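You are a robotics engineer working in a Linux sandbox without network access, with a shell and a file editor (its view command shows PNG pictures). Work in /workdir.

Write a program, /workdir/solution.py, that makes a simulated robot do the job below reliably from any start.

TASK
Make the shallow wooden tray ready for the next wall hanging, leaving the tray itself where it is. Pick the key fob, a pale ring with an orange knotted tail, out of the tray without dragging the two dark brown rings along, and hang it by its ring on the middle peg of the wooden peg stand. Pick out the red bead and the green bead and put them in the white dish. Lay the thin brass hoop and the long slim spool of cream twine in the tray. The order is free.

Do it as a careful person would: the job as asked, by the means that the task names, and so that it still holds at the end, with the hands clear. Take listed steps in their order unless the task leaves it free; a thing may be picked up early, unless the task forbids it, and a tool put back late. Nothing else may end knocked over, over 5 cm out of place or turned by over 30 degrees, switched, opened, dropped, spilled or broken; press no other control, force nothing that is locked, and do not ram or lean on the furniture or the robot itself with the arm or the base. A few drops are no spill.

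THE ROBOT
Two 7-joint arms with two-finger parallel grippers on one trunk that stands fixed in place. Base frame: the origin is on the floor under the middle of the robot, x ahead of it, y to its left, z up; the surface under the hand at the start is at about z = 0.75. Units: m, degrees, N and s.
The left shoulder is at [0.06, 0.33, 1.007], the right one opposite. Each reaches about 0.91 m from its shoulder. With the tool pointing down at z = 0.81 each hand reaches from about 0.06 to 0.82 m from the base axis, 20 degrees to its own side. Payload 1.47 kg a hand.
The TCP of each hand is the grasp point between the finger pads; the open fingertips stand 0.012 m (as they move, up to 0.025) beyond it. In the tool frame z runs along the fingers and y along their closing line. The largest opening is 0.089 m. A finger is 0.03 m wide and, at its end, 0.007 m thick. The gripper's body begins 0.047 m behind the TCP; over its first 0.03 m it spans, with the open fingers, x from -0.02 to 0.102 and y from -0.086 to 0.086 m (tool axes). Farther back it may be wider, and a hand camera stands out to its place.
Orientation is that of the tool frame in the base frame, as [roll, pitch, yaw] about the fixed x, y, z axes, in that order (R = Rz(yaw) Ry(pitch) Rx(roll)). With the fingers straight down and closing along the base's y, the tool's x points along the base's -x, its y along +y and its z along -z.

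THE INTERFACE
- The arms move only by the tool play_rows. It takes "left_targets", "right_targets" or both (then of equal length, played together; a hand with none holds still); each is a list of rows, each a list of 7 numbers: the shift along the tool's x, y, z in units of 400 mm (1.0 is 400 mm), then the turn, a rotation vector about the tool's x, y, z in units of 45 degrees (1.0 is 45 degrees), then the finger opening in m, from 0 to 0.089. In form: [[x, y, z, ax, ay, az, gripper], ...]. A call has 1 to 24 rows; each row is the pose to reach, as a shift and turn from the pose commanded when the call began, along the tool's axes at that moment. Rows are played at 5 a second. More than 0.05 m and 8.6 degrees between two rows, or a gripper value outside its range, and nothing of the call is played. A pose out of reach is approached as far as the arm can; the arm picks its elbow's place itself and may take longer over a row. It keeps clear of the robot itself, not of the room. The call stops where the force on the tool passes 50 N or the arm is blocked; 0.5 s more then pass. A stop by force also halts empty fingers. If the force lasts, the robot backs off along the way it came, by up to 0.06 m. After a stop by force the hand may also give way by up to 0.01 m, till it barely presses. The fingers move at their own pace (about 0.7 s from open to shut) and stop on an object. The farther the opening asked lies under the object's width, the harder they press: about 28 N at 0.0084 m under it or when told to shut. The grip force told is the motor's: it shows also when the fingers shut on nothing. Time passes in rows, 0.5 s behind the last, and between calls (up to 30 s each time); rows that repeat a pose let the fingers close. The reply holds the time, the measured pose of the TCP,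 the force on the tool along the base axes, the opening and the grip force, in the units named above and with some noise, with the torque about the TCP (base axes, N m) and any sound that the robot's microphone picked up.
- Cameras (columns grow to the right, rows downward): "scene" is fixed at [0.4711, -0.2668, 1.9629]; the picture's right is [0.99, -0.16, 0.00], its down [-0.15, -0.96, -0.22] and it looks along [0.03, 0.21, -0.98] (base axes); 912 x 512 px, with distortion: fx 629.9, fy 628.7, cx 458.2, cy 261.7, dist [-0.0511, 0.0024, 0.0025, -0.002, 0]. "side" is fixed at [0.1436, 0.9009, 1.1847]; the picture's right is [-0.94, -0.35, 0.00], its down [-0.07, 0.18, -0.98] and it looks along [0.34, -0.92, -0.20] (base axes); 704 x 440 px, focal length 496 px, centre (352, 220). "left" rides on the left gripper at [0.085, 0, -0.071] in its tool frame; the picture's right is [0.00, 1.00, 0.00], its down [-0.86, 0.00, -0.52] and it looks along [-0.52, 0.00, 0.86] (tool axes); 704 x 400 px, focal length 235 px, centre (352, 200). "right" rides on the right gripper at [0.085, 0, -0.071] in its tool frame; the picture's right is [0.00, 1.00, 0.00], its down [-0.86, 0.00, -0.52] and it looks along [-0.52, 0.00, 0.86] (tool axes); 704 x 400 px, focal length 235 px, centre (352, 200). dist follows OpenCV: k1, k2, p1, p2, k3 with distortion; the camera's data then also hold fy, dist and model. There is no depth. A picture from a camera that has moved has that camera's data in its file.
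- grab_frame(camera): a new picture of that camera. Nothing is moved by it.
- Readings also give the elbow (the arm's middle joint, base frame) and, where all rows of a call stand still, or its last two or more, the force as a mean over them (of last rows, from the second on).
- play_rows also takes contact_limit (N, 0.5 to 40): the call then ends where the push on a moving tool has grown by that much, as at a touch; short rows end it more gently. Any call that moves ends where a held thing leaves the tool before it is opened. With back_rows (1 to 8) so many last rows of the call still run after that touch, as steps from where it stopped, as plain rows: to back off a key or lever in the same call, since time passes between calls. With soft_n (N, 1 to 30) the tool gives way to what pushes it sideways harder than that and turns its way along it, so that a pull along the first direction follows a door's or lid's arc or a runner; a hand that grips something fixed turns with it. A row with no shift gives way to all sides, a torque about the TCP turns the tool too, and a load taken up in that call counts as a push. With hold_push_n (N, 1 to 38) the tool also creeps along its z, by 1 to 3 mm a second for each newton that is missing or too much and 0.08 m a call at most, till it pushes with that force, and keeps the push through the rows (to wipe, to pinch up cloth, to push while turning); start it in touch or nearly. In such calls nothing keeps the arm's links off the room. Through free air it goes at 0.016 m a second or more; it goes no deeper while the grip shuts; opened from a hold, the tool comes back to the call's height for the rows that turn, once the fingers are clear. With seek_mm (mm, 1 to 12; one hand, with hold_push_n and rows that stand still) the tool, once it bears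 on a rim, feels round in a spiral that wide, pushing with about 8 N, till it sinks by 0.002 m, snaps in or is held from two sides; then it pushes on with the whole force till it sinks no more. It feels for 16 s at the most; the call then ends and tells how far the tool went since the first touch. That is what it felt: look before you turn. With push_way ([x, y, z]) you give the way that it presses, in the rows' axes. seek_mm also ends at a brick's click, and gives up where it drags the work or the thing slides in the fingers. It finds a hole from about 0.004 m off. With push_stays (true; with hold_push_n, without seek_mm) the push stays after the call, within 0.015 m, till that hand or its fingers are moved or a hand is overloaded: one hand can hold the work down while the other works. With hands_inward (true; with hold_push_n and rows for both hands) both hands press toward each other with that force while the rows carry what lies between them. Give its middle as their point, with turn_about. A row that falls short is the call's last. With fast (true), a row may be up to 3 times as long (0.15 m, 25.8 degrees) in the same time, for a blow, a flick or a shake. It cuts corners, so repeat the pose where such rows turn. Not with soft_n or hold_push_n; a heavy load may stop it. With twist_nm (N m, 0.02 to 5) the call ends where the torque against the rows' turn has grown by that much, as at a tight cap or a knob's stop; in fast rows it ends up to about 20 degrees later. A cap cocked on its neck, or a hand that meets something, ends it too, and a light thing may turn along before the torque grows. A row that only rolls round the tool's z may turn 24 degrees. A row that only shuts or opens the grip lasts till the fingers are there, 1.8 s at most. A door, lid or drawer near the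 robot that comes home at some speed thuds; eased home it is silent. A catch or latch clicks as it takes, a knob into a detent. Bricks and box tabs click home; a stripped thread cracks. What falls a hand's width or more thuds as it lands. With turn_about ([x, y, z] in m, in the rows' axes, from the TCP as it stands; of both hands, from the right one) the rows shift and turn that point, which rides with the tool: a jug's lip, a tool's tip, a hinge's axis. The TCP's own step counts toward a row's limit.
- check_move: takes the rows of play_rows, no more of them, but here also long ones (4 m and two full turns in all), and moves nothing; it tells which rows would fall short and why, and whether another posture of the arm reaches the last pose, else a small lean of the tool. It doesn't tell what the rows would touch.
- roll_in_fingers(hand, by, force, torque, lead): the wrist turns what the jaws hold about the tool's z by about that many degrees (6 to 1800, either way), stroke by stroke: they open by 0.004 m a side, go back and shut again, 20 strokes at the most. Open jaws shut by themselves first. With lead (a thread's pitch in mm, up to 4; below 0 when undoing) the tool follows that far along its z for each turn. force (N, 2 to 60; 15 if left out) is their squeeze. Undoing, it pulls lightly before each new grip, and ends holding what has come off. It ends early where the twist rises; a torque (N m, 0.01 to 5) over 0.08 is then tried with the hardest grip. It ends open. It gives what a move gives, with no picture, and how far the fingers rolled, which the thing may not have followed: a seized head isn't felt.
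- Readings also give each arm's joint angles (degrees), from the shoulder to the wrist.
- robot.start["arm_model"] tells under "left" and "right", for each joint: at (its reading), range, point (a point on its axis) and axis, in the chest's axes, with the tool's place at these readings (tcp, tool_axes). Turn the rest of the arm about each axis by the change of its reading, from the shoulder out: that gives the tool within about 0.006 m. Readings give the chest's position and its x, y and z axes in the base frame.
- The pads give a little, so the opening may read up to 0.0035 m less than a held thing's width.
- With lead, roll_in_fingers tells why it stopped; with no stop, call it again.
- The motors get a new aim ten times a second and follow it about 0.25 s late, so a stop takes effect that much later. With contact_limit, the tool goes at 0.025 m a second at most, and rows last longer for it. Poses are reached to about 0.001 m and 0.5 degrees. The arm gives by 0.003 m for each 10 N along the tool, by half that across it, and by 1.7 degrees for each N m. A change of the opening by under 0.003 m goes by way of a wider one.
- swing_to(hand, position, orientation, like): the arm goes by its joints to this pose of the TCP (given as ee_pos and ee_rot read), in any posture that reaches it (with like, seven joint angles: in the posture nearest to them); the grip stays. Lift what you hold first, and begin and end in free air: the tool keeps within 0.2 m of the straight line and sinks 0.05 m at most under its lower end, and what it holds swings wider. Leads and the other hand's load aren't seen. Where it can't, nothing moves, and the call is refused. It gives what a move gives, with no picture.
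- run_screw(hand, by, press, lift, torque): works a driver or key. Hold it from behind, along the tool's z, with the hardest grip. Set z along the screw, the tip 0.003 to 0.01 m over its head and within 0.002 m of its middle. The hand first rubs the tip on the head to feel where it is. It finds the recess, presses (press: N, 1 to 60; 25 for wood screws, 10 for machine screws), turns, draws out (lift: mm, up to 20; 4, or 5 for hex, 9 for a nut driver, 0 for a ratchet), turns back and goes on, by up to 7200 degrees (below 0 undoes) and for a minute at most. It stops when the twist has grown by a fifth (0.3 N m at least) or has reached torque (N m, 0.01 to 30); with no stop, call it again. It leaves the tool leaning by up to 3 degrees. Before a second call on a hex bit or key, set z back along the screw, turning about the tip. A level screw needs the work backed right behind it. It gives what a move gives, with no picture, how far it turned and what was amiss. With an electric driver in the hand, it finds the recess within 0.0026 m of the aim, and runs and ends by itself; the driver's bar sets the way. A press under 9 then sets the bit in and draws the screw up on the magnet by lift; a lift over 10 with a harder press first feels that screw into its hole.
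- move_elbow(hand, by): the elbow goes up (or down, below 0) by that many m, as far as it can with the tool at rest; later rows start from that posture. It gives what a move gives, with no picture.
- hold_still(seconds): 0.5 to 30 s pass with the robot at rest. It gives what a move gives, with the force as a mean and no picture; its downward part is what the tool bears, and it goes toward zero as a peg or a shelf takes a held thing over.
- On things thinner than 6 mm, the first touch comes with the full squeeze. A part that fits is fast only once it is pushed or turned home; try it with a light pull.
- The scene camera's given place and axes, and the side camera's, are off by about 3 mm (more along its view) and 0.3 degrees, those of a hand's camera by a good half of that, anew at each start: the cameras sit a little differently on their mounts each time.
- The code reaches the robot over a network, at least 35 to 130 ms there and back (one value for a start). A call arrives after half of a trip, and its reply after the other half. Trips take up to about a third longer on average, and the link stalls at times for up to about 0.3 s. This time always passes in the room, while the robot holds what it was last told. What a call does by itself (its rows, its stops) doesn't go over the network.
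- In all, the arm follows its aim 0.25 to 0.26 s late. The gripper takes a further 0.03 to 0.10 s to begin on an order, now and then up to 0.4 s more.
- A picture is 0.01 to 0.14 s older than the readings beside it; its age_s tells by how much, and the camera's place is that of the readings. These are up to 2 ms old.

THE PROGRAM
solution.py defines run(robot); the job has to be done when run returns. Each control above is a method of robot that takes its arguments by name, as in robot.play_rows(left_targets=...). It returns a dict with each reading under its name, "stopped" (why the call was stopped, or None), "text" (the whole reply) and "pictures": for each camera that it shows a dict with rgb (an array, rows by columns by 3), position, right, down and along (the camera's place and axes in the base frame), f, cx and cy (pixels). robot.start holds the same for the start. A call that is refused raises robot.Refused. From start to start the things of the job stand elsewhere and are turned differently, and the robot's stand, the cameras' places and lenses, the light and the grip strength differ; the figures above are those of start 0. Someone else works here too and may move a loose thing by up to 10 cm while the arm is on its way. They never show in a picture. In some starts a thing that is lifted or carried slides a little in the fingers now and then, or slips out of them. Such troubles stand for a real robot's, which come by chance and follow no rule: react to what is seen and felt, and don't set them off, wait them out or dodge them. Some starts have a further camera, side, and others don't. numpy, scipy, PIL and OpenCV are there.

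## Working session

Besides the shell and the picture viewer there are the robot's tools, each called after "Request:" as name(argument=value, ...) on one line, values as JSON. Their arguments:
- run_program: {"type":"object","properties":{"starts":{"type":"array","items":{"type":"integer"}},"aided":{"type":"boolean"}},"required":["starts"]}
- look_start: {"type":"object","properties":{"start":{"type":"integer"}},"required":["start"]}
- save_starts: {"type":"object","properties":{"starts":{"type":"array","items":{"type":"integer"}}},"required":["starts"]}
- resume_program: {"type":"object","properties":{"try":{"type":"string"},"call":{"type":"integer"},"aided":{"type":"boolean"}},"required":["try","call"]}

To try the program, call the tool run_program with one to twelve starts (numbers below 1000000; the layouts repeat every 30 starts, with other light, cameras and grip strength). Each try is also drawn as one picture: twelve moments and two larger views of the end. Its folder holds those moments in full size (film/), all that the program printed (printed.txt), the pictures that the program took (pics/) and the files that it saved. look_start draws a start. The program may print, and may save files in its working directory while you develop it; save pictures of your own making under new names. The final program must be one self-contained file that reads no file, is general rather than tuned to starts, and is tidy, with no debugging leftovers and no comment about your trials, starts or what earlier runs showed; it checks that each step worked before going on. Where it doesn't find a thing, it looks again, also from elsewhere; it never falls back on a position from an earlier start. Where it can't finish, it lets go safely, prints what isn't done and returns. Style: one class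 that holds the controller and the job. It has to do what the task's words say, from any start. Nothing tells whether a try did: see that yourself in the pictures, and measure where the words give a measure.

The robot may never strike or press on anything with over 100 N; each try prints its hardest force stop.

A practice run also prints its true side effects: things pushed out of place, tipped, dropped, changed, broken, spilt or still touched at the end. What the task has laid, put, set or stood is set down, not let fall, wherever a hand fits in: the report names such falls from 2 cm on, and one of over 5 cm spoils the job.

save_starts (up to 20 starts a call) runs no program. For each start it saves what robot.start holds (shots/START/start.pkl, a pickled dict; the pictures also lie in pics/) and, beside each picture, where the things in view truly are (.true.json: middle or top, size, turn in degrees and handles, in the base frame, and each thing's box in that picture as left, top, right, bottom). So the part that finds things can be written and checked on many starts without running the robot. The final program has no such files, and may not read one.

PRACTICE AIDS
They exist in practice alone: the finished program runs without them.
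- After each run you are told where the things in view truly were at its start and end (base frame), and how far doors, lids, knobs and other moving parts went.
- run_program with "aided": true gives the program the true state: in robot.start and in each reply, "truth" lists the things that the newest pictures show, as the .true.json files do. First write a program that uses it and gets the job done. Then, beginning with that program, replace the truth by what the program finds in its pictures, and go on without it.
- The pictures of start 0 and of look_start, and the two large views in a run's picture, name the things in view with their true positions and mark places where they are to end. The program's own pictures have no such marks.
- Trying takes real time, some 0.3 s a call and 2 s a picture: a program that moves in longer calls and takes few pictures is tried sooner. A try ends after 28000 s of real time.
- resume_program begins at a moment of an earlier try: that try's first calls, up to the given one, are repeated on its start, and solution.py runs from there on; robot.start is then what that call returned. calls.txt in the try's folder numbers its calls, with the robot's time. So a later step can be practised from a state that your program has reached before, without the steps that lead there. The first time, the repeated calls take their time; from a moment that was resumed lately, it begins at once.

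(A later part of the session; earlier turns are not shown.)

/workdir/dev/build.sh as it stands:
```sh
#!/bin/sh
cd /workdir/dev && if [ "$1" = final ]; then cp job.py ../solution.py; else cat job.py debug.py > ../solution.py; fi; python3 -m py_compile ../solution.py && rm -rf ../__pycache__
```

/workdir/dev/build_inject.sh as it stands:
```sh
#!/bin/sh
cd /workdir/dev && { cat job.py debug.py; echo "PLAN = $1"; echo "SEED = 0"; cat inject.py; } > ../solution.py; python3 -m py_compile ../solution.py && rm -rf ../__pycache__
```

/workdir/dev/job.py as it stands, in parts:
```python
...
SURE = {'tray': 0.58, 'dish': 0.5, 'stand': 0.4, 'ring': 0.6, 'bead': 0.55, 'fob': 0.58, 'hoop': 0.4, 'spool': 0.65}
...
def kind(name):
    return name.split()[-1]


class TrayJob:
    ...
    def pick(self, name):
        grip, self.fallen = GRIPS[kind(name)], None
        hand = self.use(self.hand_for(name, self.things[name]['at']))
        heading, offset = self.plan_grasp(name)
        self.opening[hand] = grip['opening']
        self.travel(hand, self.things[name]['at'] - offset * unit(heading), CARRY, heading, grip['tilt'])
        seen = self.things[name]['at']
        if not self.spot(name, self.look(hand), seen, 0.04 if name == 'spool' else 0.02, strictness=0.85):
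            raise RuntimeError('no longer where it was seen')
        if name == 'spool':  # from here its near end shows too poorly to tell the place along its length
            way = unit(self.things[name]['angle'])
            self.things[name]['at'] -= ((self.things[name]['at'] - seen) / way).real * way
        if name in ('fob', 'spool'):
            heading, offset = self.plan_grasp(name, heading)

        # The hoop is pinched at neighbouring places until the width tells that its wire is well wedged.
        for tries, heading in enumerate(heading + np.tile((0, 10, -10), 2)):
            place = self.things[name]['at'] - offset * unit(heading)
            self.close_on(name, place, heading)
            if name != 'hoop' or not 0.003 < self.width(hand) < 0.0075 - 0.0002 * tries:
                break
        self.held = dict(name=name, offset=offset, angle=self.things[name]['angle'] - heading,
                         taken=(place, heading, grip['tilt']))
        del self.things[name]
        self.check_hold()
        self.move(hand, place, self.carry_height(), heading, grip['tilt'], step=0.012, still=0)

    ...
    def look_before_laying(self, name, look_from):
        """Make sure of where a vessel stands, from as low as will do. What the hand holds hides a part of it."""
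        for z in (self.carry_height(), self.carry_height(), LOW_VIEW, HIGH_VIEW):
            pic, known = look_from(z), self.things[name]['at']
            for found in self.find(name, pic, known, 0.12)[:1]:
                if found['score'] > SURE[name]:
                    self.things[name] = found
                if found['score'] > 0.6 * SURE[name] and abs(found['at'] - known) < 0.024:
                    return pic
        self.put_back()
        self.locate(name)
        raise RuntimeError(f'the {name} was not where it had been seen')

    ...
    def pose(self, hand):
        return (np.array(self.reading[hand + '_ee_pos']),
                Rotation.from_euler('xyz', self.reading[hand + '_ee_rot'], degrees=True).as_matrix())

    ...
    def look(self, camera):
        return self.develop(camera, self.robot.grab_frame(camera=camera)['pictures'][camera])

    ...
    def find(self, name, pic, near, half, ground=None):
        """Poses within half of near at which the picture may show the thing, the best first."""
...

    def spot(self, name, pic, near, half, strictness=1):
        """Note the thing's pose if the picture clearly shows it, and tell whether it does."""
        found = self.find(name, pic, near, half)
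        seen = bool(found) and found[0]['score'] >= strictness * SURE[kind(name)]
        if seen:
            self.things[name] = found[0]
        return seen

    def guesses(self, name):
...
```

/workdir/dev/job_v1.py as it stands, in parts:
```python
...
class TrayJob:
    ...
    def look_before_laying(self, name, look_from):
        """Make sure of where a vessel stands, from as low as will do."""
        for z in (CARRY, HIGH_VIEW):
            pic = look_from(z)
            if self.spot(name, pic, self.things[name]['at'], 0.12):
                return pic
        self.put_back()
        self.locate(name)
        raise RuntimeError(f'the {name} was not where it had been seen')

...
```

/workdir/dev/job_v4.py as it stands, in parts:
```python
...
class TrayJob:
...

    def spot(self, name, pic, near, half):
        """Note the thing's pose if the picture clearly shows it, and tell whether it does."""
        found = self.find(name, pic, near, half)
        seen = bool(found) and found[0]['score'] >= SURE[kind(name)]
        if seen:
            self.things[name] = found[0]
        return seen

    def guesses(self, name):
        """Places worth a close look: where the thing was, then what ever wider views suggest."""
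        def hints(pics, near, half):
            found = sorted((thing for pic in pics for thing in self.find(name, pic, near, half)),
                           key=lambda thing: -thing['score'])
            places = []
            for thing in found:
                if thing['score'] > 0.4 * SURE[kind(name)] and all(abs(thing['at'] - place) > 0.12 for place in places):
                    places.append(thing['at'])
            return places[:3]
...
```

```bash
cd /workdir/dev; n=$(grep -n "INJECT drop green" ../runs/028_start4/log.txt | head -1 | cut -d: -f1); sed -n "$n,$((n+75))p" ../runs/028_start4/log.txt | grep -v "find tray\|find fob\|rings\|find red" | cut -c1-170
```

```text
INJECT drop green bead at [0.455, -0.069, 0.828, 33.3, 18.0]
green bead: the fingers do not hold it.
  t=102.9 r n=5 [0.455, -0.069, 0.828, 33.3, 18.0] e=[0.0, 0.1, 0.0] w=0.0368 F=[0.3, 0.4, -0.5] j=[-3, 7, 34, 143, -14, 14, 11]   
  t=103.8 r n=1 [0.455, -0.069, 0.828, 33.3, 18.0] e=[0.0, 0.1, 0.0] w=0.0368 F=[0.2, -0.7, 0.7] j=[-3, 7, 34, 143, -14, 14, 11]   
  t=105.4 r n=5 [0.395, -0.108, 0.865, 33.584, 24.95] e=[-0.3, 0.3, -0.6] w=0.0889 F=[-0.2, -0.2, 0.1] j=[7, -15, 33, 160, 32, 10, -24]   
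  pic 9 right
    find green bead in 9 half 0.12: e=(-1.4,0.6) a=0/-175 s=0.66 | e=(-14.3,2.6) a=0/90 s=0.00 0.1s
  t=107.1 r n=4 [0.37, -0.04, 0.865, 42.914, 24.95] e=[0.2, -0.3, -0.9] w=0.0889 F=[-0.2, 0.1, 0.4] j=[10, -11, 39, 156, 28, 9, -21]   
  pic 10 right
    find green bead in 10 half 0.12: e=(0.8,1.8) a=3/-175 s=0.93 | e=(-122.4,5.6) a=0/-175 s=0.00 0.1s
    find dish in 10 half 0.1: e=(-0.7,-1.1) a=-1/90 s=0.87 0.1s
  t=112.9 r n=11 [0.426, 0.017, 0.828, -17.206, 0.1] e=[0.1, -0.4, 0.2] w=0.0435 F=[0.8, 0.6, -0.1] j=[-5, 27, 52, 118, -29, 48, 81]   
  pic 11 right
    find green bead in 11 half 0.02: e=(-7.4,3.0) a=1/-175 s=0.43 0.0s
green bead: no longer where it was seen.
  t=115.0 r n=5 [0.426, 0.017, 0.828, -17.153, 0.05] e=[-0.1, -0.2, 0.3] w=0.0557 F=[-0.6, 0.6, 0.2] j=[-5, 27, 52, 118, -28, 48, 80]   
  t=116.1 r n=2 [0.426, 0.017, 0.828, -17.126, 0.025] e=[-0.1, -0.1, 0.3] w=0.0557 F=[0.1, -0.3, 0.1] j=[-5, 27, 52, 118, -28, 48, 80]   
  t=119.0 r n=11 [0.372, -0.039, 0.865, 42.879, 25.05] e=[-0.2, 0.0, -0.7] w=0.0889 F=[0.6, -0.3, -0.7] j=[5, -12, 44, 156, 32, 9, -23]   
  pic 12 right
    find green bead in 12 half 0.12: e=(1.8,0.3) a=2/-175 s=0.92 | e=(-124.2,-1.2) a=0/-175 s=0.00 0.1s
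    find dish in 12 half 0.1: e=(-1.1,-1.2) a=3/90 s=0.85 0.1s
  t=125.2 r n=12 [0.427, 0.017, 0.828, -27.507, 0.05] e=[-0.7, 0.3, -0.6] w=0.0438 F=[0.3, 0.2, 0.0] j=[-84, -30, 124, 118, 33, 49, 48]   
  pic 13 right
    find green bead in 13 half 0.02: e=(-7.2,3.6) a=-0/-175 s=0.41 0.0s
green bead: no longer where it was seen.
  t=127.3 r n=5 [0.427, 0.017, 0.828, -27.403, 0.075] e=[-0.4, 0.3, 0.8] w=0.0561 F=[0.7, -0.3, -1.0] j=[-84, -30, 124, 118, 33, 49, 48]   
  t=128.3 r n=2 [0.427, 0.017, 0.828, -27.401, 0.087] e=[-0.2, 0.2, 0.5] w=0.0561 F=[-0.3, -1.4, 1.0] j=[-84, -30, 124, 118, 33, 49, 48]   
  t=131.3 r n=12 [0.373, -0.04, 0.865, 42.692, 24.9] e=[0.3, 0.2, 0.5] w=0.0888 F=[0.6, 0.3, 0.1] j=[4, -12, 45, 155, 33, 10, -24]   
  pic 14 right
    find green bead in 14 half 0.12: e=(1.8,0.3) a=2/-175 s=0.91 | e=(-124.2,1.3) a=0/-175 s=0.00 0.0s
    find dish in 14 half 0.1: e=(-1.2,-1.3) a=3/90 s=0.85 0.0s
  t=137.6 r n=12 [0.428, 0.017, 0.828, -27.654, -0.05] e=[0.2, 0.1, -0.8] w=0.0442 F=[0.8, 0.1, 0.0] j=[-84, -31, 123, 117, 34, 50, 48]   
  pic 15 right
    find green bead in 15 half 0.02: e=(-7.5,3.9) a=2/-175 s=0.40 0.0s
green bead: no longer where it was seen.
  t=139.5 r n=5 [0.428, 0.017, 0.827, -27.677, -0.075] e=[0.1, -0.2, -0.3] w=0.0563 F=[-0.3, 0.1, -0.6] j=[-84, -31, 123, 117, 34, 50, 48]   
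  t=140.5 r n=2 [0.427, 0.016, 0.828, -27.688, 0.062] e=[-0.2, -0.3, 0.3] w=0.0563 F=[-0.2, 0.4, -0.6] j=[-84, -30, 123, 118, 34, 50, 48]   
  t=143.6 r n=12 [0.373, -0.041, 0.865, 42.742, 25.15] e=[0.3, -0.6, 0.0] w=0.089 F=[-0.4, 0.1, 0.2] j=[7, -11, 42, 156, 32, 9, -24]   
  pic 16 right
    find green bead in 16 half 0.12: e=(1.1,2.1) a=2/-175 s=0.91 | e=(-123.2,-0.7) a=0/-175 s=0.00 0.0s
    find dish in 16 half 0.1: e=(-1.0,-1.3) a=3/90 s=0.85 0.0s
  t=150.2 r n=11 [0.426, 0.018, 0.828, -17.6, -0.1] e=[-0.7, 0.1, -0.7] w=0.0442 F=[0.1, -0.2, -0.3] j=[-6, 28, 52, 118, -29, 48, 82]   
  pic 17 right
    find green bead in 17 half 0.02: e=(-7.0,3.2) a=2/-175 s=0.42 0.0s
green bead: no longer where it was seen.
  t=152.6 r n=5 [0.426, 0.018, 0.828, -17.55, -0.15] e=[-0.4, 0.1, -0.2] w=0.056 F=[0.1, -0.6, 0.1] j=[-6, 28, 52, 118, -29, 48, 82]   
  t=153.7 r n=2 [0.426, 0.018, 0.828, -17.525, -0.175] e=[0.7, 0.5, 0.4] w=0.056 F=[0.0, 1.1, 0.6] j=[-6, 28, 52, 118, -29, 49, 81]   
  t=156.6 r n=11 [0.372, -0.039, 0.865, 42.951, 25.1] e=[-0.2, 0.3, 0.0] w=0.0888 F=[-0.5, 0.1, 0.8] j=[5, -12, 44, 155, 32, 9, -24]   
  pic 18 right
    find green bead in 18 half 0.12: e=(1.6,0.1) a=-0/-175 s=0.92 | e=(-121.9,1.1) a=0/-175 s=0.00 0.1s
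    find dish in 18 half 0.1: e=(-1.0,-1.7) a=1/90 s=0.85 0.1s
  t=162.8 r n=10 [0.423, 0.016, 0.828, -10.442, 0.05] e=[-0.1, -0.3, -0.1] w=0.0441 F=[-0.6, 0.1, 0.2] j=[-7, 27, 54, 119, -30, 48, 75]   
  pic 19 right
    find green bead in 19 half 0.02: e=(-6.3,3.3) a=3/-175 s=0.48 0.0s
  t=164.2 r n=2 [0.415, 0.019, 0.828, -10.392, 0.05] e=[-0.3, 0.3, 0.7] w=0.0445 F=[0.4, 0.7, 0.7] j=[-6, 27, 54, 120, -29, 48, 76]   
  t=165.4 r n=3 [0.415, 0.019, 0.815, -10.396, 0.025] e=[0.1, 0.3, -0.2] w=0.0445 F=[0.5, -0.3, 0.3] j=[-5, 28, 52, 120, -31, 46, 77] {'contact_limit': 2}  
```

```bash
cd /workdir/dev; python3 - <<'E'
s=open('job.py').read()
def rep(a,b):
    global s
    assert s.count(a)==1,a
    s=s.replace(a,b)
rep('''        if not self.spot(name, self.look(hand), seen, 0.04 if name == 'spool' else 0.02, strictness=0.85):
''','''        if not self.confirm(name, self.look(hand), 0.04 if name == 'spool' else 0.02):
''')
rep('''            pic, known = look_from(z), self.things[name]['at']
            for found in self.find(name, pic, known, 0.12)[:1]:
                if found['score'] > SURE[name]:
                    self.things[name] = found
                if found['score'] > 0.6 * SURE[name] and abs(found['at'] - known) < 0.024:
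                    return pic
''','''            pic = look_from(z)
            if self.confirm(name, pic, 0.12, leeway=0.024):
                return pic
''')
rep('''    def spot(self, name, pic, near, half, strictness=1):''','''    def spot(self, name, pic, near, half):''')
rep('''found[0]['score'] >= strictness * SURE[kind(name)]
        if seen:
            self.things[name] = found[0]
        return seen
''','''found[0]['score'] >= SURE[kind(name)]
        if seen:
            self.things[name] = found[0]
        return seen

    def confirm(self, name, pic, half, leeway=math.inf):
        """Whether the picture shows the thing, if only in part, at its known place. A clear sight renews the pose."""
        known = self.things[name]['at']
        for found in self.find(name, pic, known, half)[:1]:
            if found['score'] >= SURE[kind(name)]:
                self.things[name] = found
            return found['score'] > 0.6 * SURE[kind(name)] and abs(found['at'] - known) < leeway
        return False
''')
open('job.py','w').write(s)
E
for k in "red bead" "green bead" fob hoop; do echo $k; grep -h "find $k in [0-9]* half 0.02" ../runs/02[2-8]_start*/log.txt | sed 's/|.*//' | grep -o "s=[0-9.]*" | cut -c3- | sort -n | awk '{a[NR]=$1} END{print NR, a[1],a[2],a[3],a[int(NR/10)+1],a[int(NR/2)]}'; done;  grep -h "find spool in [0-9]* half 0.04" ../runs/02[3-8]_start*/log.txt | sed 's/|.*//' | grep -o "s=[0-9.]*" | cut -c3- | sort -n | tr '\n' ' '
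./build_inject.sh "{'red bead':1,'green bead':1,'fob':1,'hoop':1,'spool':1}"
```

```text
red bead
49 0.90 0.90 0.91 0.91 0.94
green bead
75 0.37 0.37 0.40 0.85 0.97
fob
78 0.71 0.71 0.72 0.77 0.81
hoop
53 0.56 0.67 0.74 0.82 0.94
0.50 0.64 0.69 0.70 0.75 0.76 0.77 0.78 0.78 0.79 0.80 0.80 0.80 0.81 0.81 0.81 0.81 0.81 0.82 0.82 0.82 0.82 0.82 0.82 0.82 0.82 0.82 0.83 0.83 0.83 0.83 0.83 0.83 0.84 0.84 0.84 0.84 0.84 0.84 0.85 0.85 0.85 0.85 0.85 0.85 0.86 0.86 0.86 0.87 0.87 0.88 0.92 
```

Request:
run_program(starts=[4], aided=true)

```text
start 4: the program ran to its end; ended at 370 s after 178 calls; force stops 0; side effects: wooden bead was let fall 4 cm into its place; wooden bead was let fall 3 cm into its place; picture: runs/029_start4/film.png
truly, at the start (base frame, m): knotted key fob middle [0.355, 0.11, 0.761], turned 180.0 degrees; middle peg top [0.675, -0.13, 1.138], turned -90.0 degrees; wooden bead middle [0.28, 0.08, 0.767], turned 90.0 degrees; bead dish middle [0.51, -0.03, 0.767], turned 90.0 degrees; wooden bead middle [0.28, 0.145, 0.767], turned 90.0 degrees; brass hoop middle [0.389, -0.274, 0.752], turned 122.0 degrees; ring tray top [0.32, 0.07, 0.755], turned 90.0 degrees; twine spool middle [0.664, 0.32, 0.77], turned -124.0 degrees; ring tray middle [0.32, 0.07, 0.763], turned 90.0 degrees; small wooden ring middle [0.36, -0.01, 0.761], turned 90.0 degrees; large wooden ring middle [0.285, -0.005, 0.761], turned 90.0 degrees
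truly, at the end (base frame, m): knotted key fob middle [0.681, -0.128, 1.079], turned -86.0 degrees; middle peg top [0.675, -0.13, 1.138], turned -90.0 degrees; wooden bead middle [0.514, -0.052, 0.767], turned 110.0 degrees; bead dish middle [0.51, -0.03, 0.767], turned 90.0 degrees; wooden bead middle [0.459, -0.013, 0.767], turned 147.0 degrees; brass hoop middle [0.33, 0.111, 0.758], turned 122.0 degrees; ring tray top [0.318, 0.068, 0.755], turned 90.0 degrees; twine spool middle [0.324, 0.114, 0.778], turned -135.0 degrees; ring tray middle [0.318, 0.068, 0.763], turned 90.0 degrees; small wooden ring middle [0.359, -0.012, 0.761], turned 91.0 degrees; large wooden ring middle [0.284, -0.007, 0.761], turned 90.0 degrees; working cord middle [0.362, 0.429, 0.752]; working cord middle [0.37, 0.421, 0.752]; working cord middle [0.386, 0.414, 0.752]; working cord middle [0.377, 0.413, 0.752]; working cord middle [0.353, 0.438, 0.752]
truly, parts that move: phone side button slides from 0 (shut) to 1 (open) mm: -0 at the start, -0 to -0 on the way, -0 at the end
INJECT drop red bead at [0.454, -0.07, 0.827, 33.4, 18.2]
red bead: the fingers do not hold it.
INJECT drop green bead at [0.455, -0.07, 0.828, 33.431, 18.0]
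green bead: the fingers do not hold it.
INJECT drop fob at [0.392, 0.003, 0.828, -55.4, 0.1]
fob: the fingers do not hold it.
INJECT drop hoop at [0.358, -0.14, 0.817, -0.9, -0.1]
hoop: the fingers do not hold it.
INJECT drop spool at [0.377, 0.147, 0.828, -41.6, 14.8]
spool: the fingers do not hold it.
All is in its place.
```

```bash
cd /workdir/dev; cp job.py job_v7.py; ./build.sh; grep -c INJECT ../solution.py
```

```text
0
```

Request:
run_program(starts=[60,91,122,153,184,215,246,277,308,339,370,401])

```text
start 60: the program ran to its end; ended at 260 s after 121 calls; force stops 0; side effects: none; picture: runs/030_start60/film.png
truly, at the start (base frame, m): knotted key fob middle [0.381, 0.094, 0.761], turned -179.0 degrees; middle peg top [0.725, -0.13, 1.138], turned -90.0 degrees; wooden bead middle [0.307, 0.062, 0.767], turned 91.0 degrees; bead dish middle [0.56, -0.03, 0.767], turned 90.0 degrees; wooden bead middle [0.306, 0.127, 0.767], turned 91.0 degrees; brass hoop middle [0.436, -0.297, 0.752], turned -6.0 degrees; ring tray top [0.347, 0.053, 0.755], turned 91.0 degrees; twine spool middle [0.714, 0.32, 0.77], turned -124.0 degrees; ring tray middle [0.347, 0.053, 0.763], turned 91.0 degrees; small wooden ring middle [0.389, -0.026, 0.761], turned 91.0 degrees; large wooden ring middle [0.313, -0.023, 0.761], turned 91.0 degrees
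truly, at the end (base frame, m): knotted key fob middle [0.735, -0.13, 1.078], turned -91.0 degrees; middle peg top [0.725, -0.13, 1.138], turned -90.0 degrees; wooden bead middle [0.543, -0.053, 0.766], turned 105.0 degrees; bead dish middle [0.56, -0.03, 0.767], turned 90.0 degrees; wooden bead middle [0.595, -0.019, 0.766], turned 139.0 degrees; brass hoop middle [0.355, 0.1, 0.758], turned -5.0 degrees; ring tray top [0.347, 0.053, 0.755], turned 91.0 degrees; twine spool middle [0.356, 0.088, 0.778], turned -162.0 degrees; ring tray middle [0.347, 0.053, 0.763], turned 91.0 degrees; small wooden ring middle [0.389, -0.026, 0.761], turned 91.0 degrees; large wooden ring middle [0.313, -0.022, 0.761], turned 91.0 degrees; working cord middle [0.403, 0.438, 0.752]; working cord middle [0.412, 0.429, 0.752]; working cord middle [0.42, 0.421, 0.752]; working cord middle [0.427, 0.413, 0.752]; working cord middle [0.436, 0.414, 0.752]
truly, parts that move: phone side button slides from 0 (shut) to 1 (open) mm: -0 at the start, -0 to -0 on the way, -0 at the end
All is in its place.

start 91: the program ran to its end; ended at 264 s after 129 calls; force stops 0; side effects: none; picture: runs/030_start91/film.png
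truly, at the start (base frame, m): knotted key fob middle [0.328, -0.038, 0.761], turned 4.0 degrees; middle peg top [0.725, -0.13, 1.138], turned -90.0 degrees; wooden bead middle [0.401, -0.003, 0.767], turned -86.0 degrees; bead dish middle [0.56, -0.03, 0.767], turned 90.0 degrees; wooden bead middle [0.405, -0.068, 0.767], turned -86.0 degrees; brass hoop middle [0.418, -0.328, 0.752], turned -94.0 degrees; ring tray top [0.36, 0.004, 0.755], turned -86.0 degrees; twine spool middle [0.714, 0.32, 0.77], turned -124.0 degrees; ring tray middle [0.36, 0.004, 0.763], turned -86.0 degrees; small wooden ring middle [0.314, 0.081, 0.761], turned -86.0 degrees; large wooden ring middle [0.39, 0.081, 0.761], turned -86.0 degrees
truly, at the end (base frame, m): knotted key fob middle [0.734, -0.129, 1.079], turned -90.0 degrees; middle peg top [0.725, -0.13, 1.138], turned -90.0 degrees; wooden bead middle [0.542, -0.056, 0.766], turned -56.0 degrees; bead dish middle [0.56, -0.03, 0.767], turned 90.0 degrees; wooden bead middle [0.591, -0.017, 0.766], turned -57.0 degrees; brass hoop middle [0.355, -0.042, 0.758], turned -95.0 degrees; ring tray top [0.361, 0.005, 0.755], turned -86.0 degrees; twine spool middle [0.36, -0.044, 0.778], turned -125.0 degrees; ring tray middle [0.361, 0.005, 0.763], turned -86.0 degrees; small wooden ring middle [0.315, 0.081, 0.761], turned -86.0 degrees; large wooden ring middle [0.39, 0.082, 0.761], turned -86.0 degrees; working cord middle [0.403, 0.438, 0.752]; working cord middle [0.412, 0.429, 0.752]; working cord middle [0.42, 0.421, 0.752]; working cord middle [0.427, 0.413, 0.752]; working cord middle [0.436, 0.414, 0.752]
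truly, parts that move: phone side button slides from 0 (shut) to 1 (open) mm: -0 at the start, -0 to -0 on the way, -0 at the end
All is in its place.

start 122: the program ran to its end; ended at 263 s after 125 calls; force stops 0; side effects: none; picture: runs/030_start122/film.png
truly, at the start (base frame, m): knotted key fob middle [0.323, 0.063, 0.761], turned 0.0 degrees; middle peg top [0.725, -0.13, 1.138], turned -90.0 degrees; wooden bead middle [0.398, 0.093, 0.767], turned -90.0 degrees; bead dish middle [0.56, -0.03, 0.767], turned 90.0 degrees; wooden bead middle [0.398, 0.028, 0.767], turned -90.0 degrees; brass hoop middle [0.329, -0.338, 0.752], turned -113.0 degrees; ring tray top [0.358, 0.103, 0.755], turned -90.0 degrees; twine spool middle [0.714, 0.32, 0.77], turned -124.0 degrees; ring tray middle [0.358, 0.103, 0.763], turned -90.0 degrees; small wooden ring middle [0.318, 0.183, 0.761], turned -90.0 degrees; large wooden ring middle [0.393, 0.178, 0.761], turned -90.0 degrees
truly, at the end (base frame, m): knotted key fob middle [0.736, -0.13, 1.078], turned -90.0 degrees; middle peg top [0.725, -0.13, 1.138], turned -90.0 degrees; wooden bead middle [0.543, -0.056, 0.766], turned -60.0 degrees; bead dish middle [0.56, -0.03, 0.767], turned 90.0 degrees; wooden bead middle [0.596, -0.022, 0.766], turned -61.0 degrees; brass hoop middle [0.35, 0.055, 0.758], turned -112.0 degrees; ring tray top [0.358, 0.103, 0.755], turned -90.0 degrees; twine spool middle [0.347, 0.066, 0.778], turned -145.0 degrees; ring tray middle [0.358, 0.103, 0.763], turned -90.0 degrees; small wooden ring middle [0.317, 0.183, 0.761], turned -90.0 degrees; large wooden ring middle [0.392, 0.178, 0.761], turned -90.0 degrees; working cord middle [0.403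, 0.438, 0.752]; working cord middle [0.412, 0.429, 0.752]; working cord middle [0.42, 0.421, 0.752]; working cord middle [0.427, 0.413, 0.752]; working cord middle [0.436, 0.414, 0.752]
truly, parts that move: phone side button slides from 0 (shut) to 1 (open) mm: -0 at the start, -0 to -0 on the way, -0 at the end
All is in its place.

start 153: the program ran to its end; ended at 263 s after 123 calls; force stops 0; side effects: none; picture: runs/030_start153/film.png
truly, at the start (base frame, m): knotted key fob middle [0.455, 0.06, 0.761], turned 180.0 degrees; middle peg top [0.775, -0.18, 1.138], turned -90.0 degrees; wooden bead middle [0.38, 0.03, 0.767], turned 90.0 degrees; bead dish middle [0.61, -0.08, 0.767], turned 90.0 degrees; wooden bead middle [0.38, 0.095, 0.767], turned 90.0 degrees; brass hoop middle [0.385, -0.264, 0.752], turned -66.0 degrees; ring tray top [0.42, 0.02, 0.755], turned 90.0 degrees; twine spool middle [0.764, 0.27, 0.77], turned -124.0 degrees; ring tray middle [0.42, 0.02, 0.763], turned 90.0 degrees; small wooden ring middle [0.46, -0.06, 0.761], turned 90.0 degrees; large wooden ring middle [0.385, -0.055, 0.761], turned 90.0 degrees
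truly, at the end (base frame, m): knotted key fob middle [0.785, -0.18, 1.079], turned -90.0 degrees; middle peg top [0.775, -0.18, 1.138], turned -90.0 degrees; wooden bead middle [0.593, -0.104, 0.766], turned 116.0 degrees; bead dish middle [0.61, -0.08, 0.767], turned 90.0 degrees; wooden bead middle [0.642, -0.069, 0.766], turned 112.0 degrees; brass hoop middle [0.433, 0.066, 0.758], turned -67.0 degrees; ring tray top [0.42, 0.02, 0.755], turned 90.0 degrees; twine spool middle [0.425, 0.052, 0.778], turned -50.0 degrees; ring tray middle [0.42, 0.02, 0.763], turned 90.0 degrees; small wooden ring middle [0.46, -0.06, 0.761], turned 90.0 degrees; large wooden ring middle [0.385, -0.055, 0.761], turned 90.0 degrees; working cord middle [0.453, 0.388, 0.752]; working cord middle [0.462, 0.379, 0.752]; working cord middle [0.35, 0.484, 0.738]; working cord middle [0.47, 0.371, 0.752]; half-knotted macrame middle [0.482, 0.533, 0.762], turned 90.0 degrees
truly, parts that move: phone side button slides from 0 (shut) to 1 (open) mm: -0 at the start, -0 to -0 on the way, -0 at the end
All is in its place.

start 184: the program ran to its end; ended at 314 s after 150 calls; force stops 0; side effects: none; picture: runs/030_start184/film.png
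truly, at the start (base frame, m): knotted key fob middle [0.355, 0.11, 0.761], turned 180.0 degrees; middle peg top [0.675, -0.13, 1.138], turned -90.0 degrees; wooden bead middle [0.28, 0.08, 0.767], turned 90.0 degrees; bead dish middle [0.51, -0.03, 0.767], turned 90.0 degrees; wooden bead middle [0.28, 0.145, 0.767], turned 90.0 degrees; brass hoop middle [0.389, -0.274, 0.752], turned 122.0 degrees; ring tray top [0.32, 0.07, 0.755], turned 90.0 degrees; twine spool middle [0.664, 0.32, 0.77], turned -124.0 degrees; ring tray middle [0.32, 0.07, 0.763], turned 90.0 degrees; small wooden ring middle [0.36, -0.01, 0.761], turned 90.0 degrees; large wooden ring middle [0.285, -0.005, 0.761], turned 90.0 degrees
truly, at the end (base frame, m): knotted key fob middle [0.686, -0.132, 1.078], turned -91.0 degrees; middle peg top [0.675, -0.13, 1.138], turned -90.0 degrees; wooden bead middle [0.495, -0.053, 0.766], turned 110.0 degrees; bead dish middle [0.51, -0.03, 0.767], turned 90.0 degrees; wooden bead middle [0.543, -0.017, 0.766], turned -12.0 degrees; brass hoop middle [0.333, 0.115, 0.758], turned 124.0 degrees; ring tray top [0.32, 0.07, 0.755], turned 90.0 degrees; twine spool middle [0.323, 0.113, 0.779], turned -130.0 degrees; ring tray middle [0.32, 0.07, 0.763], turned 90.0 degrees; small wooden ring middle [0.36, -0.01, 0.761], turned 90.0 degrees; large wooden ring middle [0.285, -0.005, 0.761], turned 90.0 degrees; working cord middle [0.362, 0.429, 0.752]; working cord middle [0.37, 0.421, 0.752]; working cord middle [0.386, 0.414, 0.752]; working cord middle [0.353, 0.438, 0.752]; working cord middle [0.377, 0.413, 0.752]
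truly, parts that move: phone side button slides from 0 (shut) to 1 (open) mm: -0 at the start, -0 to -0 on the way, -0 at the end
hoop: the fingers do not hold it.
All is in its place.

start 215: the program ran to its end; ended at 266 s after 127 calls; force stops 0; side effects: none; picture: runs/030_start215/film.png
truly, at the start (base frame, m): knotted key fob middle [0.288, -0.076, 0.761], turned -1.0 degrees; middle peg top [0.725, -0.18, 1.138], turned -90.0 degrees; wooden bead middle [0.363, -0.047, 0.767], turned -91.0 degrees; bead dish middle [0.56, -0.08, 0.767], turned 90.0 degrees; wooden bead middle [0.362, -0.112, 0.767], turned -91.0 degrees; brass hoop middle [0.349, -0.265, 0.752], turned -11.0 degrees; ring tray top [0.323, -0.037, 0.755], turned -91.0 degrees; twine spool middle [0.714, 0.27, 0.77], turned -124.0 degrees; ring tray middle [0.323, -0.037, 0.763], turned -91.0 degrees; small wooden ring middle [0.284, 0.043, 0.761], turned -91.0 degrees; large wooden ring middle [0.359, 0.038, 0.761], turned -91.0 degrees
truly, at the end (base frame, m): knotted key fob middle [0.732, -0.182, 1.079], turned -90.0 degrees; middle peg top [0.725, -0.18, 1.138], turned -90.0 degrees; wooden bead middle [0.54, -0.104, 0.766], turned -65.0 degrees; bead dish middle [0.56, -0.08, 0.767], turned 90.0 degrees; wooden bead middle [0.594, -0.069, 0.766], turned -63.0 degrees; brass hoop middle [0.315, -0.081, 0.758], turned -10.0 degrees; ring tray top [0.323, -0.037, 0.755], turned -91.0 degrees; twine spool middle [0.31, -0.069, 0.778], turned -145.0 degrees; ring tray middle [0.323, -0.037, 0.763], turned -91.0 degrees; small wooden ring middle [0.284, 0.044, 0.761], turned -91.0 degrees; large wooden ring middle [0.359, 0.038, 0.761], turned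 -91.0 degrees; working cord middle [0.403, 0.388, 0.752]; working cord middle [0.412, 0.379, 0.752]; half-knotted macrame middle [0.432, 0.533, 0.762], turned 90.0 degrees; working cord middle [0.42, 0.371, 0.752]; working cord middle [0.427, 0.363, 0.752]
truly, parts that move: phone side button slides from 0 (shut) to 1 (open) mm: -0 at the start, -0 to -0 on the way, -0 at the end
All is in its place.

start 246: the program ran to its end; ended at 261 s after 125 calls; force stops 0; side effects: none; picture: runs/030_start246/film.png
truly, at the start (base frame, m): knotted key fob middle [0.361, -0.052, 0.761], turned 12.0 degrees; middle peg top [0.775, -0.23, 1.138], turned -90.0 degrees; wooden bead middle [0.428, -0.006, 0.767], turned -77.0 degrees; bead dish middle [0.61, -0.13, 0.767], turned 90.0 degrees; wooden bead middle [0.442, -0.07, 0.767], turned -77.0 degrees; brass hoop middle [0.439, -0.343, 0.752], turned -137.0 degrees; ring tray top [0.387, -0.005, 0.755], turned -78.0 degrees; twine spool middle [0.764, 0.22, 0.77], turned -124.0 degrees; ring tray middle [0.387, -0.005, 0.763], turned -78.0 degrees; small wooden ring middle [0.331, 0.064, 0.761], turned -78.0 degrees; large wooden ring middle [0.405, 0.076, 0.761], turned -78.0 degrees
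truly, at the end (base frame, m): knotted key fob middle [0.787, -0.227, 1.079], turned -91.0 degrees; middle peg top [0.775, -0.23, 1.138], turned -90.0 degrees; wooden bead middle [0.592, -0.156, 0.766], turned -63.0 degrees; bead dish middle [0.61, -0.13, 0.767], turned 90.0 degrees; wooden bead middle [0.65, -0.12, 0.766], turned -55.0 degrees; brass hoop middle [0.393, -0.054, 0.758], turned -137.0 degrees; ring tray top [0.389, -0.004, 0.755], turned -77.0 degrees; twine spool middle [0.382, -0.047, 0.778], turned -134.0 degrees; ring tray middle [0.389, -0.004, 0.763], turned -77.0 degrees; small wooden ring middle [0.332, 0.065, 0.761], turned -77.0 degrees; large wooden ring middle [0.406, 0.077, 0.761], turned -77.0 degrees; half-knotted macrame middle [0.482, 0.483, 0.762], turned 90.0 degrees; working cord middle [0.343, 0.464, 0.741]; working cord middle [0.35, 0.434, 0.738]; working cord middle [0.341, 0.444, 0.733]; working cord middle [0.339, 0.479, 0.734]
truly, parts that move: phone side button slides from 0 (shut) to 1 (open) mm: -0 at the start, -0 to -0 on the way, -0 at the end
All is in its place.

start 277: the program ran to its end; ended at 266 s after 125 calls; force stops 0; side effects: none; picture: runs/030_start277/film.png
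truly, at the start (base frame, m): knotted key fob middle [0.447, 0.032, 0.761], turned 171.0 degrees; middle peg top [0.775, -0.23, 1.138], turned -90.0 degrees; wooden bead middle [0.368, 0.014, 0.767], turned 81.0 degrees; bead dish middle [0.61, -0.13, 0.767], turned 90.0 degrees; wooden bead middle [0.378, 0.078, 0.767], turned 81.0 degrees; brass hoop middle [0.407, -0.394, 0.752], turned 3.0 degrees; ring tray top [0.406, -0.002, 0.755], turned 81.0 degrees; twine spool middle [0.764, 0.22, 0.77], turned -124.0 degrees; ring tray middle [0.406, -0.002, 0.763], turned 81.0 degrees; small wooden ring middle [0.433, -0.087, 0.761], turned 81.0 degrees; large wooden ring middle [0.36, -0.071, 0.761], turned 81.0 degrees
truly, at the end (base frame, m): knotted key fob middle [0.786, -0.23, 1.078], turned -90.0 degrees; middle peg top [0.775, -0.23, 1.138], turned -90.0 degrees; wooden bead middle [0.594, -0.155, 0.766], turned 113.0 degrees; bead dish middle [0.61, -0.13, 0.767], turned 90.0 degrees; wooden bead middle [0.654, -0.115, 0.766], turned -28.0 degrees; brass hoop middle [0.426, 0.041, 0.758], turned 3.0 degrees; ring tray top [0.407, -0.002, 0.755], turned 81.0 degrees; twine spool middle [0.415, 0.044, 0.779], turned -139.0 degrees; ring tray middle [0.407, -0.002, 0.763], turned 81.0 degrees; small wooden ring middle [0.434, -0.087, 0.761], turned 81.0 degrees; large wooden ring middle [0.361, -0.071, 0.761], turned 81.0 degrees; half-knotted macrame middle [0.482, 0.483, 0.762], turned 90.0 degrees; working cord middle [0.343, 0.464, 0.741]; working cord middle [0.349, 0.434, 0.738]; working cord middle [0.341, 0.444, 0.733]; working cord middle [0.453, 0.338, 0.752]
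truly, parts that move: phone side button slides from 0 (shut) to 1 (open) mm: -0 at the start, -0 to -0 on the way, -0 at the end
All is in its place.

start 308: the program ran to its end; ended at 329 s after 167 calls; force stops 0; side effects: none; picture: runs/030_start308/film.png
truly, at the start (base frame, m): knotted key fob middle [0.405, 0.06, 0.761], turned -180.0 degrees; middle peg top [0.725, -0.18, 1.138], turned -90.0 degrees; wooden bead middle [0.33, 0.03, 0.767], turned 90.0 degrees; bead dish middle [0.56, -0.08, 0.767], turned 90.0 degrees; wooden bead middle [0.33, 0.095, 0.767], turned 90.0 degrees; brass hoop middle [0.324, -0.418, 0.752], turned -80.0 degrees; ring tray top [0.37, 0.02, 0.755], turned 90.0 degrees; twine spool middle [0.714, 0.27, 0.77], turned -124.0 degrees; ring tray middle [0.37, 0.02, 0.763], turned 90.0 degrees; small wooden ring middle [0.41, -0.06, 0.761], turned 90.0 degrees; large wooden ring middle [0.335, -0.055, 0.761], turned 90.0 degrees
truly, at the end (base frame, m): knotted key fob middle [0.738, -0.178, 1.078], turned -89.0 degrees; middle peg top [0.725, -0.18, 1.138], turned -90.0 degrees; wooden bead middle [0.544, -0.104, 0.766], turned 105.0 degrees; bead dish middle [0.56, -0.08, 0.767], turned 90.0 degrees; wooden bead middle [0.593, -0.069, 0.766], turned 114.0 degrees; brass hoop middle [0.374, 0.071, 0.758], turned -7.0 degrees; ring tray top [0.371, 0.021, 0.755], turned 90.0 degrees; twine spool middle [0.384, 0.051, 0.777], turned -156.0 degrees; ring tray middle [0.371, 0.021, 0.763], turned 90.0 degrees; small wooden ring middle [0.409, -0.061, 0.761], turned 92.0 degrees; large wooden ring middle [0.336, -0.054, 0.761], turned 90.0 degrees; working cord middle [0.403, 0.388, 0.752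]; working cord middle [0.412, 0.379, 0.752]; half-knotted macrame middle [0.432, 0.533, 0.762], turned 90.0 degrees; working cord middle [0.42, 0.371, 0.752]; working cord middle [0.427, 0.363, 0.752]
truly, parts that move: phone side button slides from 0 (shut) to 1 (open) mm: -0 at the start, -0 to -0 on the way, -0 at the end
hoop: the fingers do not hold it.
hoop: the fingers do not hold it.
All is in its place.

start 339: the program ran to its end; ended at 311 s after 148 calls; force stops 0; side effects: none; picture: runs/030_start339/film.png
truly, at the start (base frame, m): knotted key fob middle [0.445, 0.052, 0.761], turned -179.0 degrees; middle peg top [0.775, -0.23, 1.138], turned -90.0 degrees; wooden bead middle [0.371, 0.02, 0.767], turned 91.0 degrees; bead dish middle [0.61, -0.13, 0.767], turned 90.0 degrees; wooden bead middle [0.369, 0.085, 0.767], turned 91.0 degrees; brass hoop middle [0.36, -0.245, 0.752], turned 179.0 degrees; ring tray top [0.411, 0.011, 0.755], turned 91.0 degrees; twine spool middle [0.764, 0.22, 0.77], turned -124.0 degrees; ring tray middle [0.411, 0.011, 0.763], turned 91.0 degrees; small wooden ring middle [0.453, -0.068, 0.761], turned 91.0 degrees; large wooden ring middle [0.378, -0.065, 0.761], turned 91.0 degrees
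truly, at the end (base frame, m): knotted key fob middle [0.782, -0.229, 1.079], turned -90.0 degrees; middle peg top [0.775, -0.23, 1.138], turned -90.0 degrees; wooden bead middle [0.594, -0.152, 0.766], turned 115.0 degrees; bead dish middle [0.61, -0.13, 0.767], turned 90.0 degrees; wooden bead middle [0.646, -0.113, 0.766], turned -14.0 degrees; brass hoop middle [0.423, 0.058, 0.758], turned 177.0 degrees; ring tray top [0.411, 0.011, 0.755], turned 91.0 degrees; twine spool middle [0.425, 0.046, 0.779], turned -152.0 degrees; ring tray middle [0.411, 0.011, 0.763], turned 91.0 degrees; small wooden ring middle [0.453, -0.068, 0.761], turned 91.0 degrees; large wooden ring middle [0.378, -0.065, 0.761], turned 91.0 degrees; half-knotted macrame middle [0.482, 0.483, 0.762], turned 90.0 degrees; working cord middle [0.343, 0.464, 0.741]; working cord middle [0.349, 0.434, 0.738]; working cord middle [0.453, 0.338, 0.752]; working cord middle [0.341, 0.444, 0.733]
truly, parts that move: phone side button slides from 0 (shut) to 1 (open) mm: -0 at the start, -0 to -0 on the way, -0 at the end
The arm keeps its posture: it found no way there; nothing moved
hoop: the fingers do not hold it.
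All is in its place.

start 370: the program ran to its end; ended at 260 s after 121 calls; force stops 0; side effects: none; picture: runs/030_start370/film.png
truly, at the start (base frame, m): knotted key fob middle [0.446, 0.127, 0.761], turned 174.0 degrees; middle peg top [0.775, -0.13, 1.138], turned -90.0 degrees; wooden bead middle [0.368, 0.105, 0.767], turned 84.0 degrees; bead dish middle [0.61, -0.03, 0.767], turned 90.0 degrees; wooden bead middle [0.375, 0.17, 0.767], turned 84.0 degrees; brass hoop middle [0.374, -0.16, 0.752], turned -14.0 degrees; ring tray top [0.407, 0.091, 0.755], turned 84.0 degrees; twine spool middle [0.764, 0.32, 0.77], turned -124.0 degrees; ring tray middle [0.407, 0.091, 0.763], turned 84.0 degrees; small wooden ring middle [0.439, 0.007, 0.761], turned 84.0 degrees; large wooden ring middle [0.365, 0.02, 0.761], turned 84.0 degrees
truly, at the end (base frame, m): knotted key fob middle [0.785, -0.129, 1.078], turned -90.0 degrees; middle peg top [0.775, -0.13, 1.138], turned -90.0 degrees; wooden bead middle [0.642, -0.019, 0.766], turned 96.0 degrees; bead dish middle [0.61, -0.03, 0.767], turned 90.0 degrees; wooden bead middle [0.594, -0.054, 0.766], turned 113.0 degrees; brass hoop middle [0.42, 0.136, 0.758], turned -14.0 degrees; ring tray top [0.407, 0.091, 0.755], turned 84.0 degrees; twine spool middle [0.419, 0.123, 0.778], turned -153.0 degrees; ring tray middle [0.407, 0.091, 0.763], turned 84.0 degrees; small wooden ring middle [0.439, 0.007, 0.761], turned 84.0 degrees; large wooden ring middle [0.365, 0.02, 0.761], turned 84.0 degrees; working cord middle [0.453, 0.438, 0.752]; working cord middle [0.462, 0.429, 0.752]; working cord middle [0.47, 0.421, 0.752]; working cord middle [0.477, 0.413, 0.752];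 working cord middle [0.486, 0.414, 0.752]
truly, parts that move: phone side button slides from 0 (shut) to 1 (open) mm: -0 at the start, -0 to -0 on the way, -0 at the end
All is in its place.

start 401: the program ran to its end; ended at 287 s after 138 calls; force stops 0; side effects: none; picture: runs/030_start401/film.png
truly, at the start (base frame, m): knotted key fob middle [0.405, 0.01, 0.761], turned -180.0 degrees; middle peg top [0.725, -0.23, 1.138], turned -90.0 degrees; wooden bead middle [0.33, -0.02, 0.767], turned 90.0 degrees; bead dish middle [0.56, -0.13, 0.767], turned 90.0 degrees; wooden bead middle [0.33, 0.045, 0.767], turned 90.0 degrees; brass hoop middle [0.335, -0.252, 0.752], turned 148.0 degrees; ring tray top [0.37, -0.03, 0.755], turned 90.0 degrees; twine spool middle [0.714, 0.22, 0.77], turned -124.0 degrees; ring tray middle [0.37, -0.03, 0.763], turned 90.0 degrees; small wooden ring middle [0.41, -0.11, 0.761], turned 90.0 degrees; large wooden ring middle [0.335, -0.105, 0.761], turned 90.0 degrees
truly, at the end (base frame, m): knotted key fob middle [0.734, -0.23, 1.079], turned -91.0 degrees; middle peg top [0.725, -0.23, 1.138], turned -90.0 degrees; wooden bead middle [0.544, -0.155, 0.766], turned 114.0 degrees; bead dish middle [0.56, -0.13, 0.767], turned 90.0 degrees; wooden bead middle [0.591, -0.121, 0.766], turned 114.0 degrees; brass hoop middle [0.371, 0.022, 0.758], turned -179.0 degrees; ring tray top [0.37, -0.03, 0.755], turned 90.0 degrees; twine spool middle [0.38, 0.004, 0.777], turned -156.0 degrees; ring tray middle [0.37, -0.03, 0.763], turned 90.0 degrees; small wooden ring middle [0.41, -0.11, 0.761], turned 90.0 degrees; large wooden ring middle [0.335, -0.105, 0.761], turned 90.0 degrees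; half-knotted macrame middle [0.432, 0.483, 0.762], turned 90.0 degrees; working cord middle [0.403, 0.338, 0.752]; working cord middle [0.412, 0.329, 0.752]; working cord middle [0.407, 0.562, 0.752]; working cord middle [0.299, 0.434, 0.738]
truly, parts that move: phone side button slides from 0 (shut) to 1 (open) mm: -0 at the start, -0 to -0 on the way, -0 at the end
hoop: the fingers do not hold it.
All is in its place.
```

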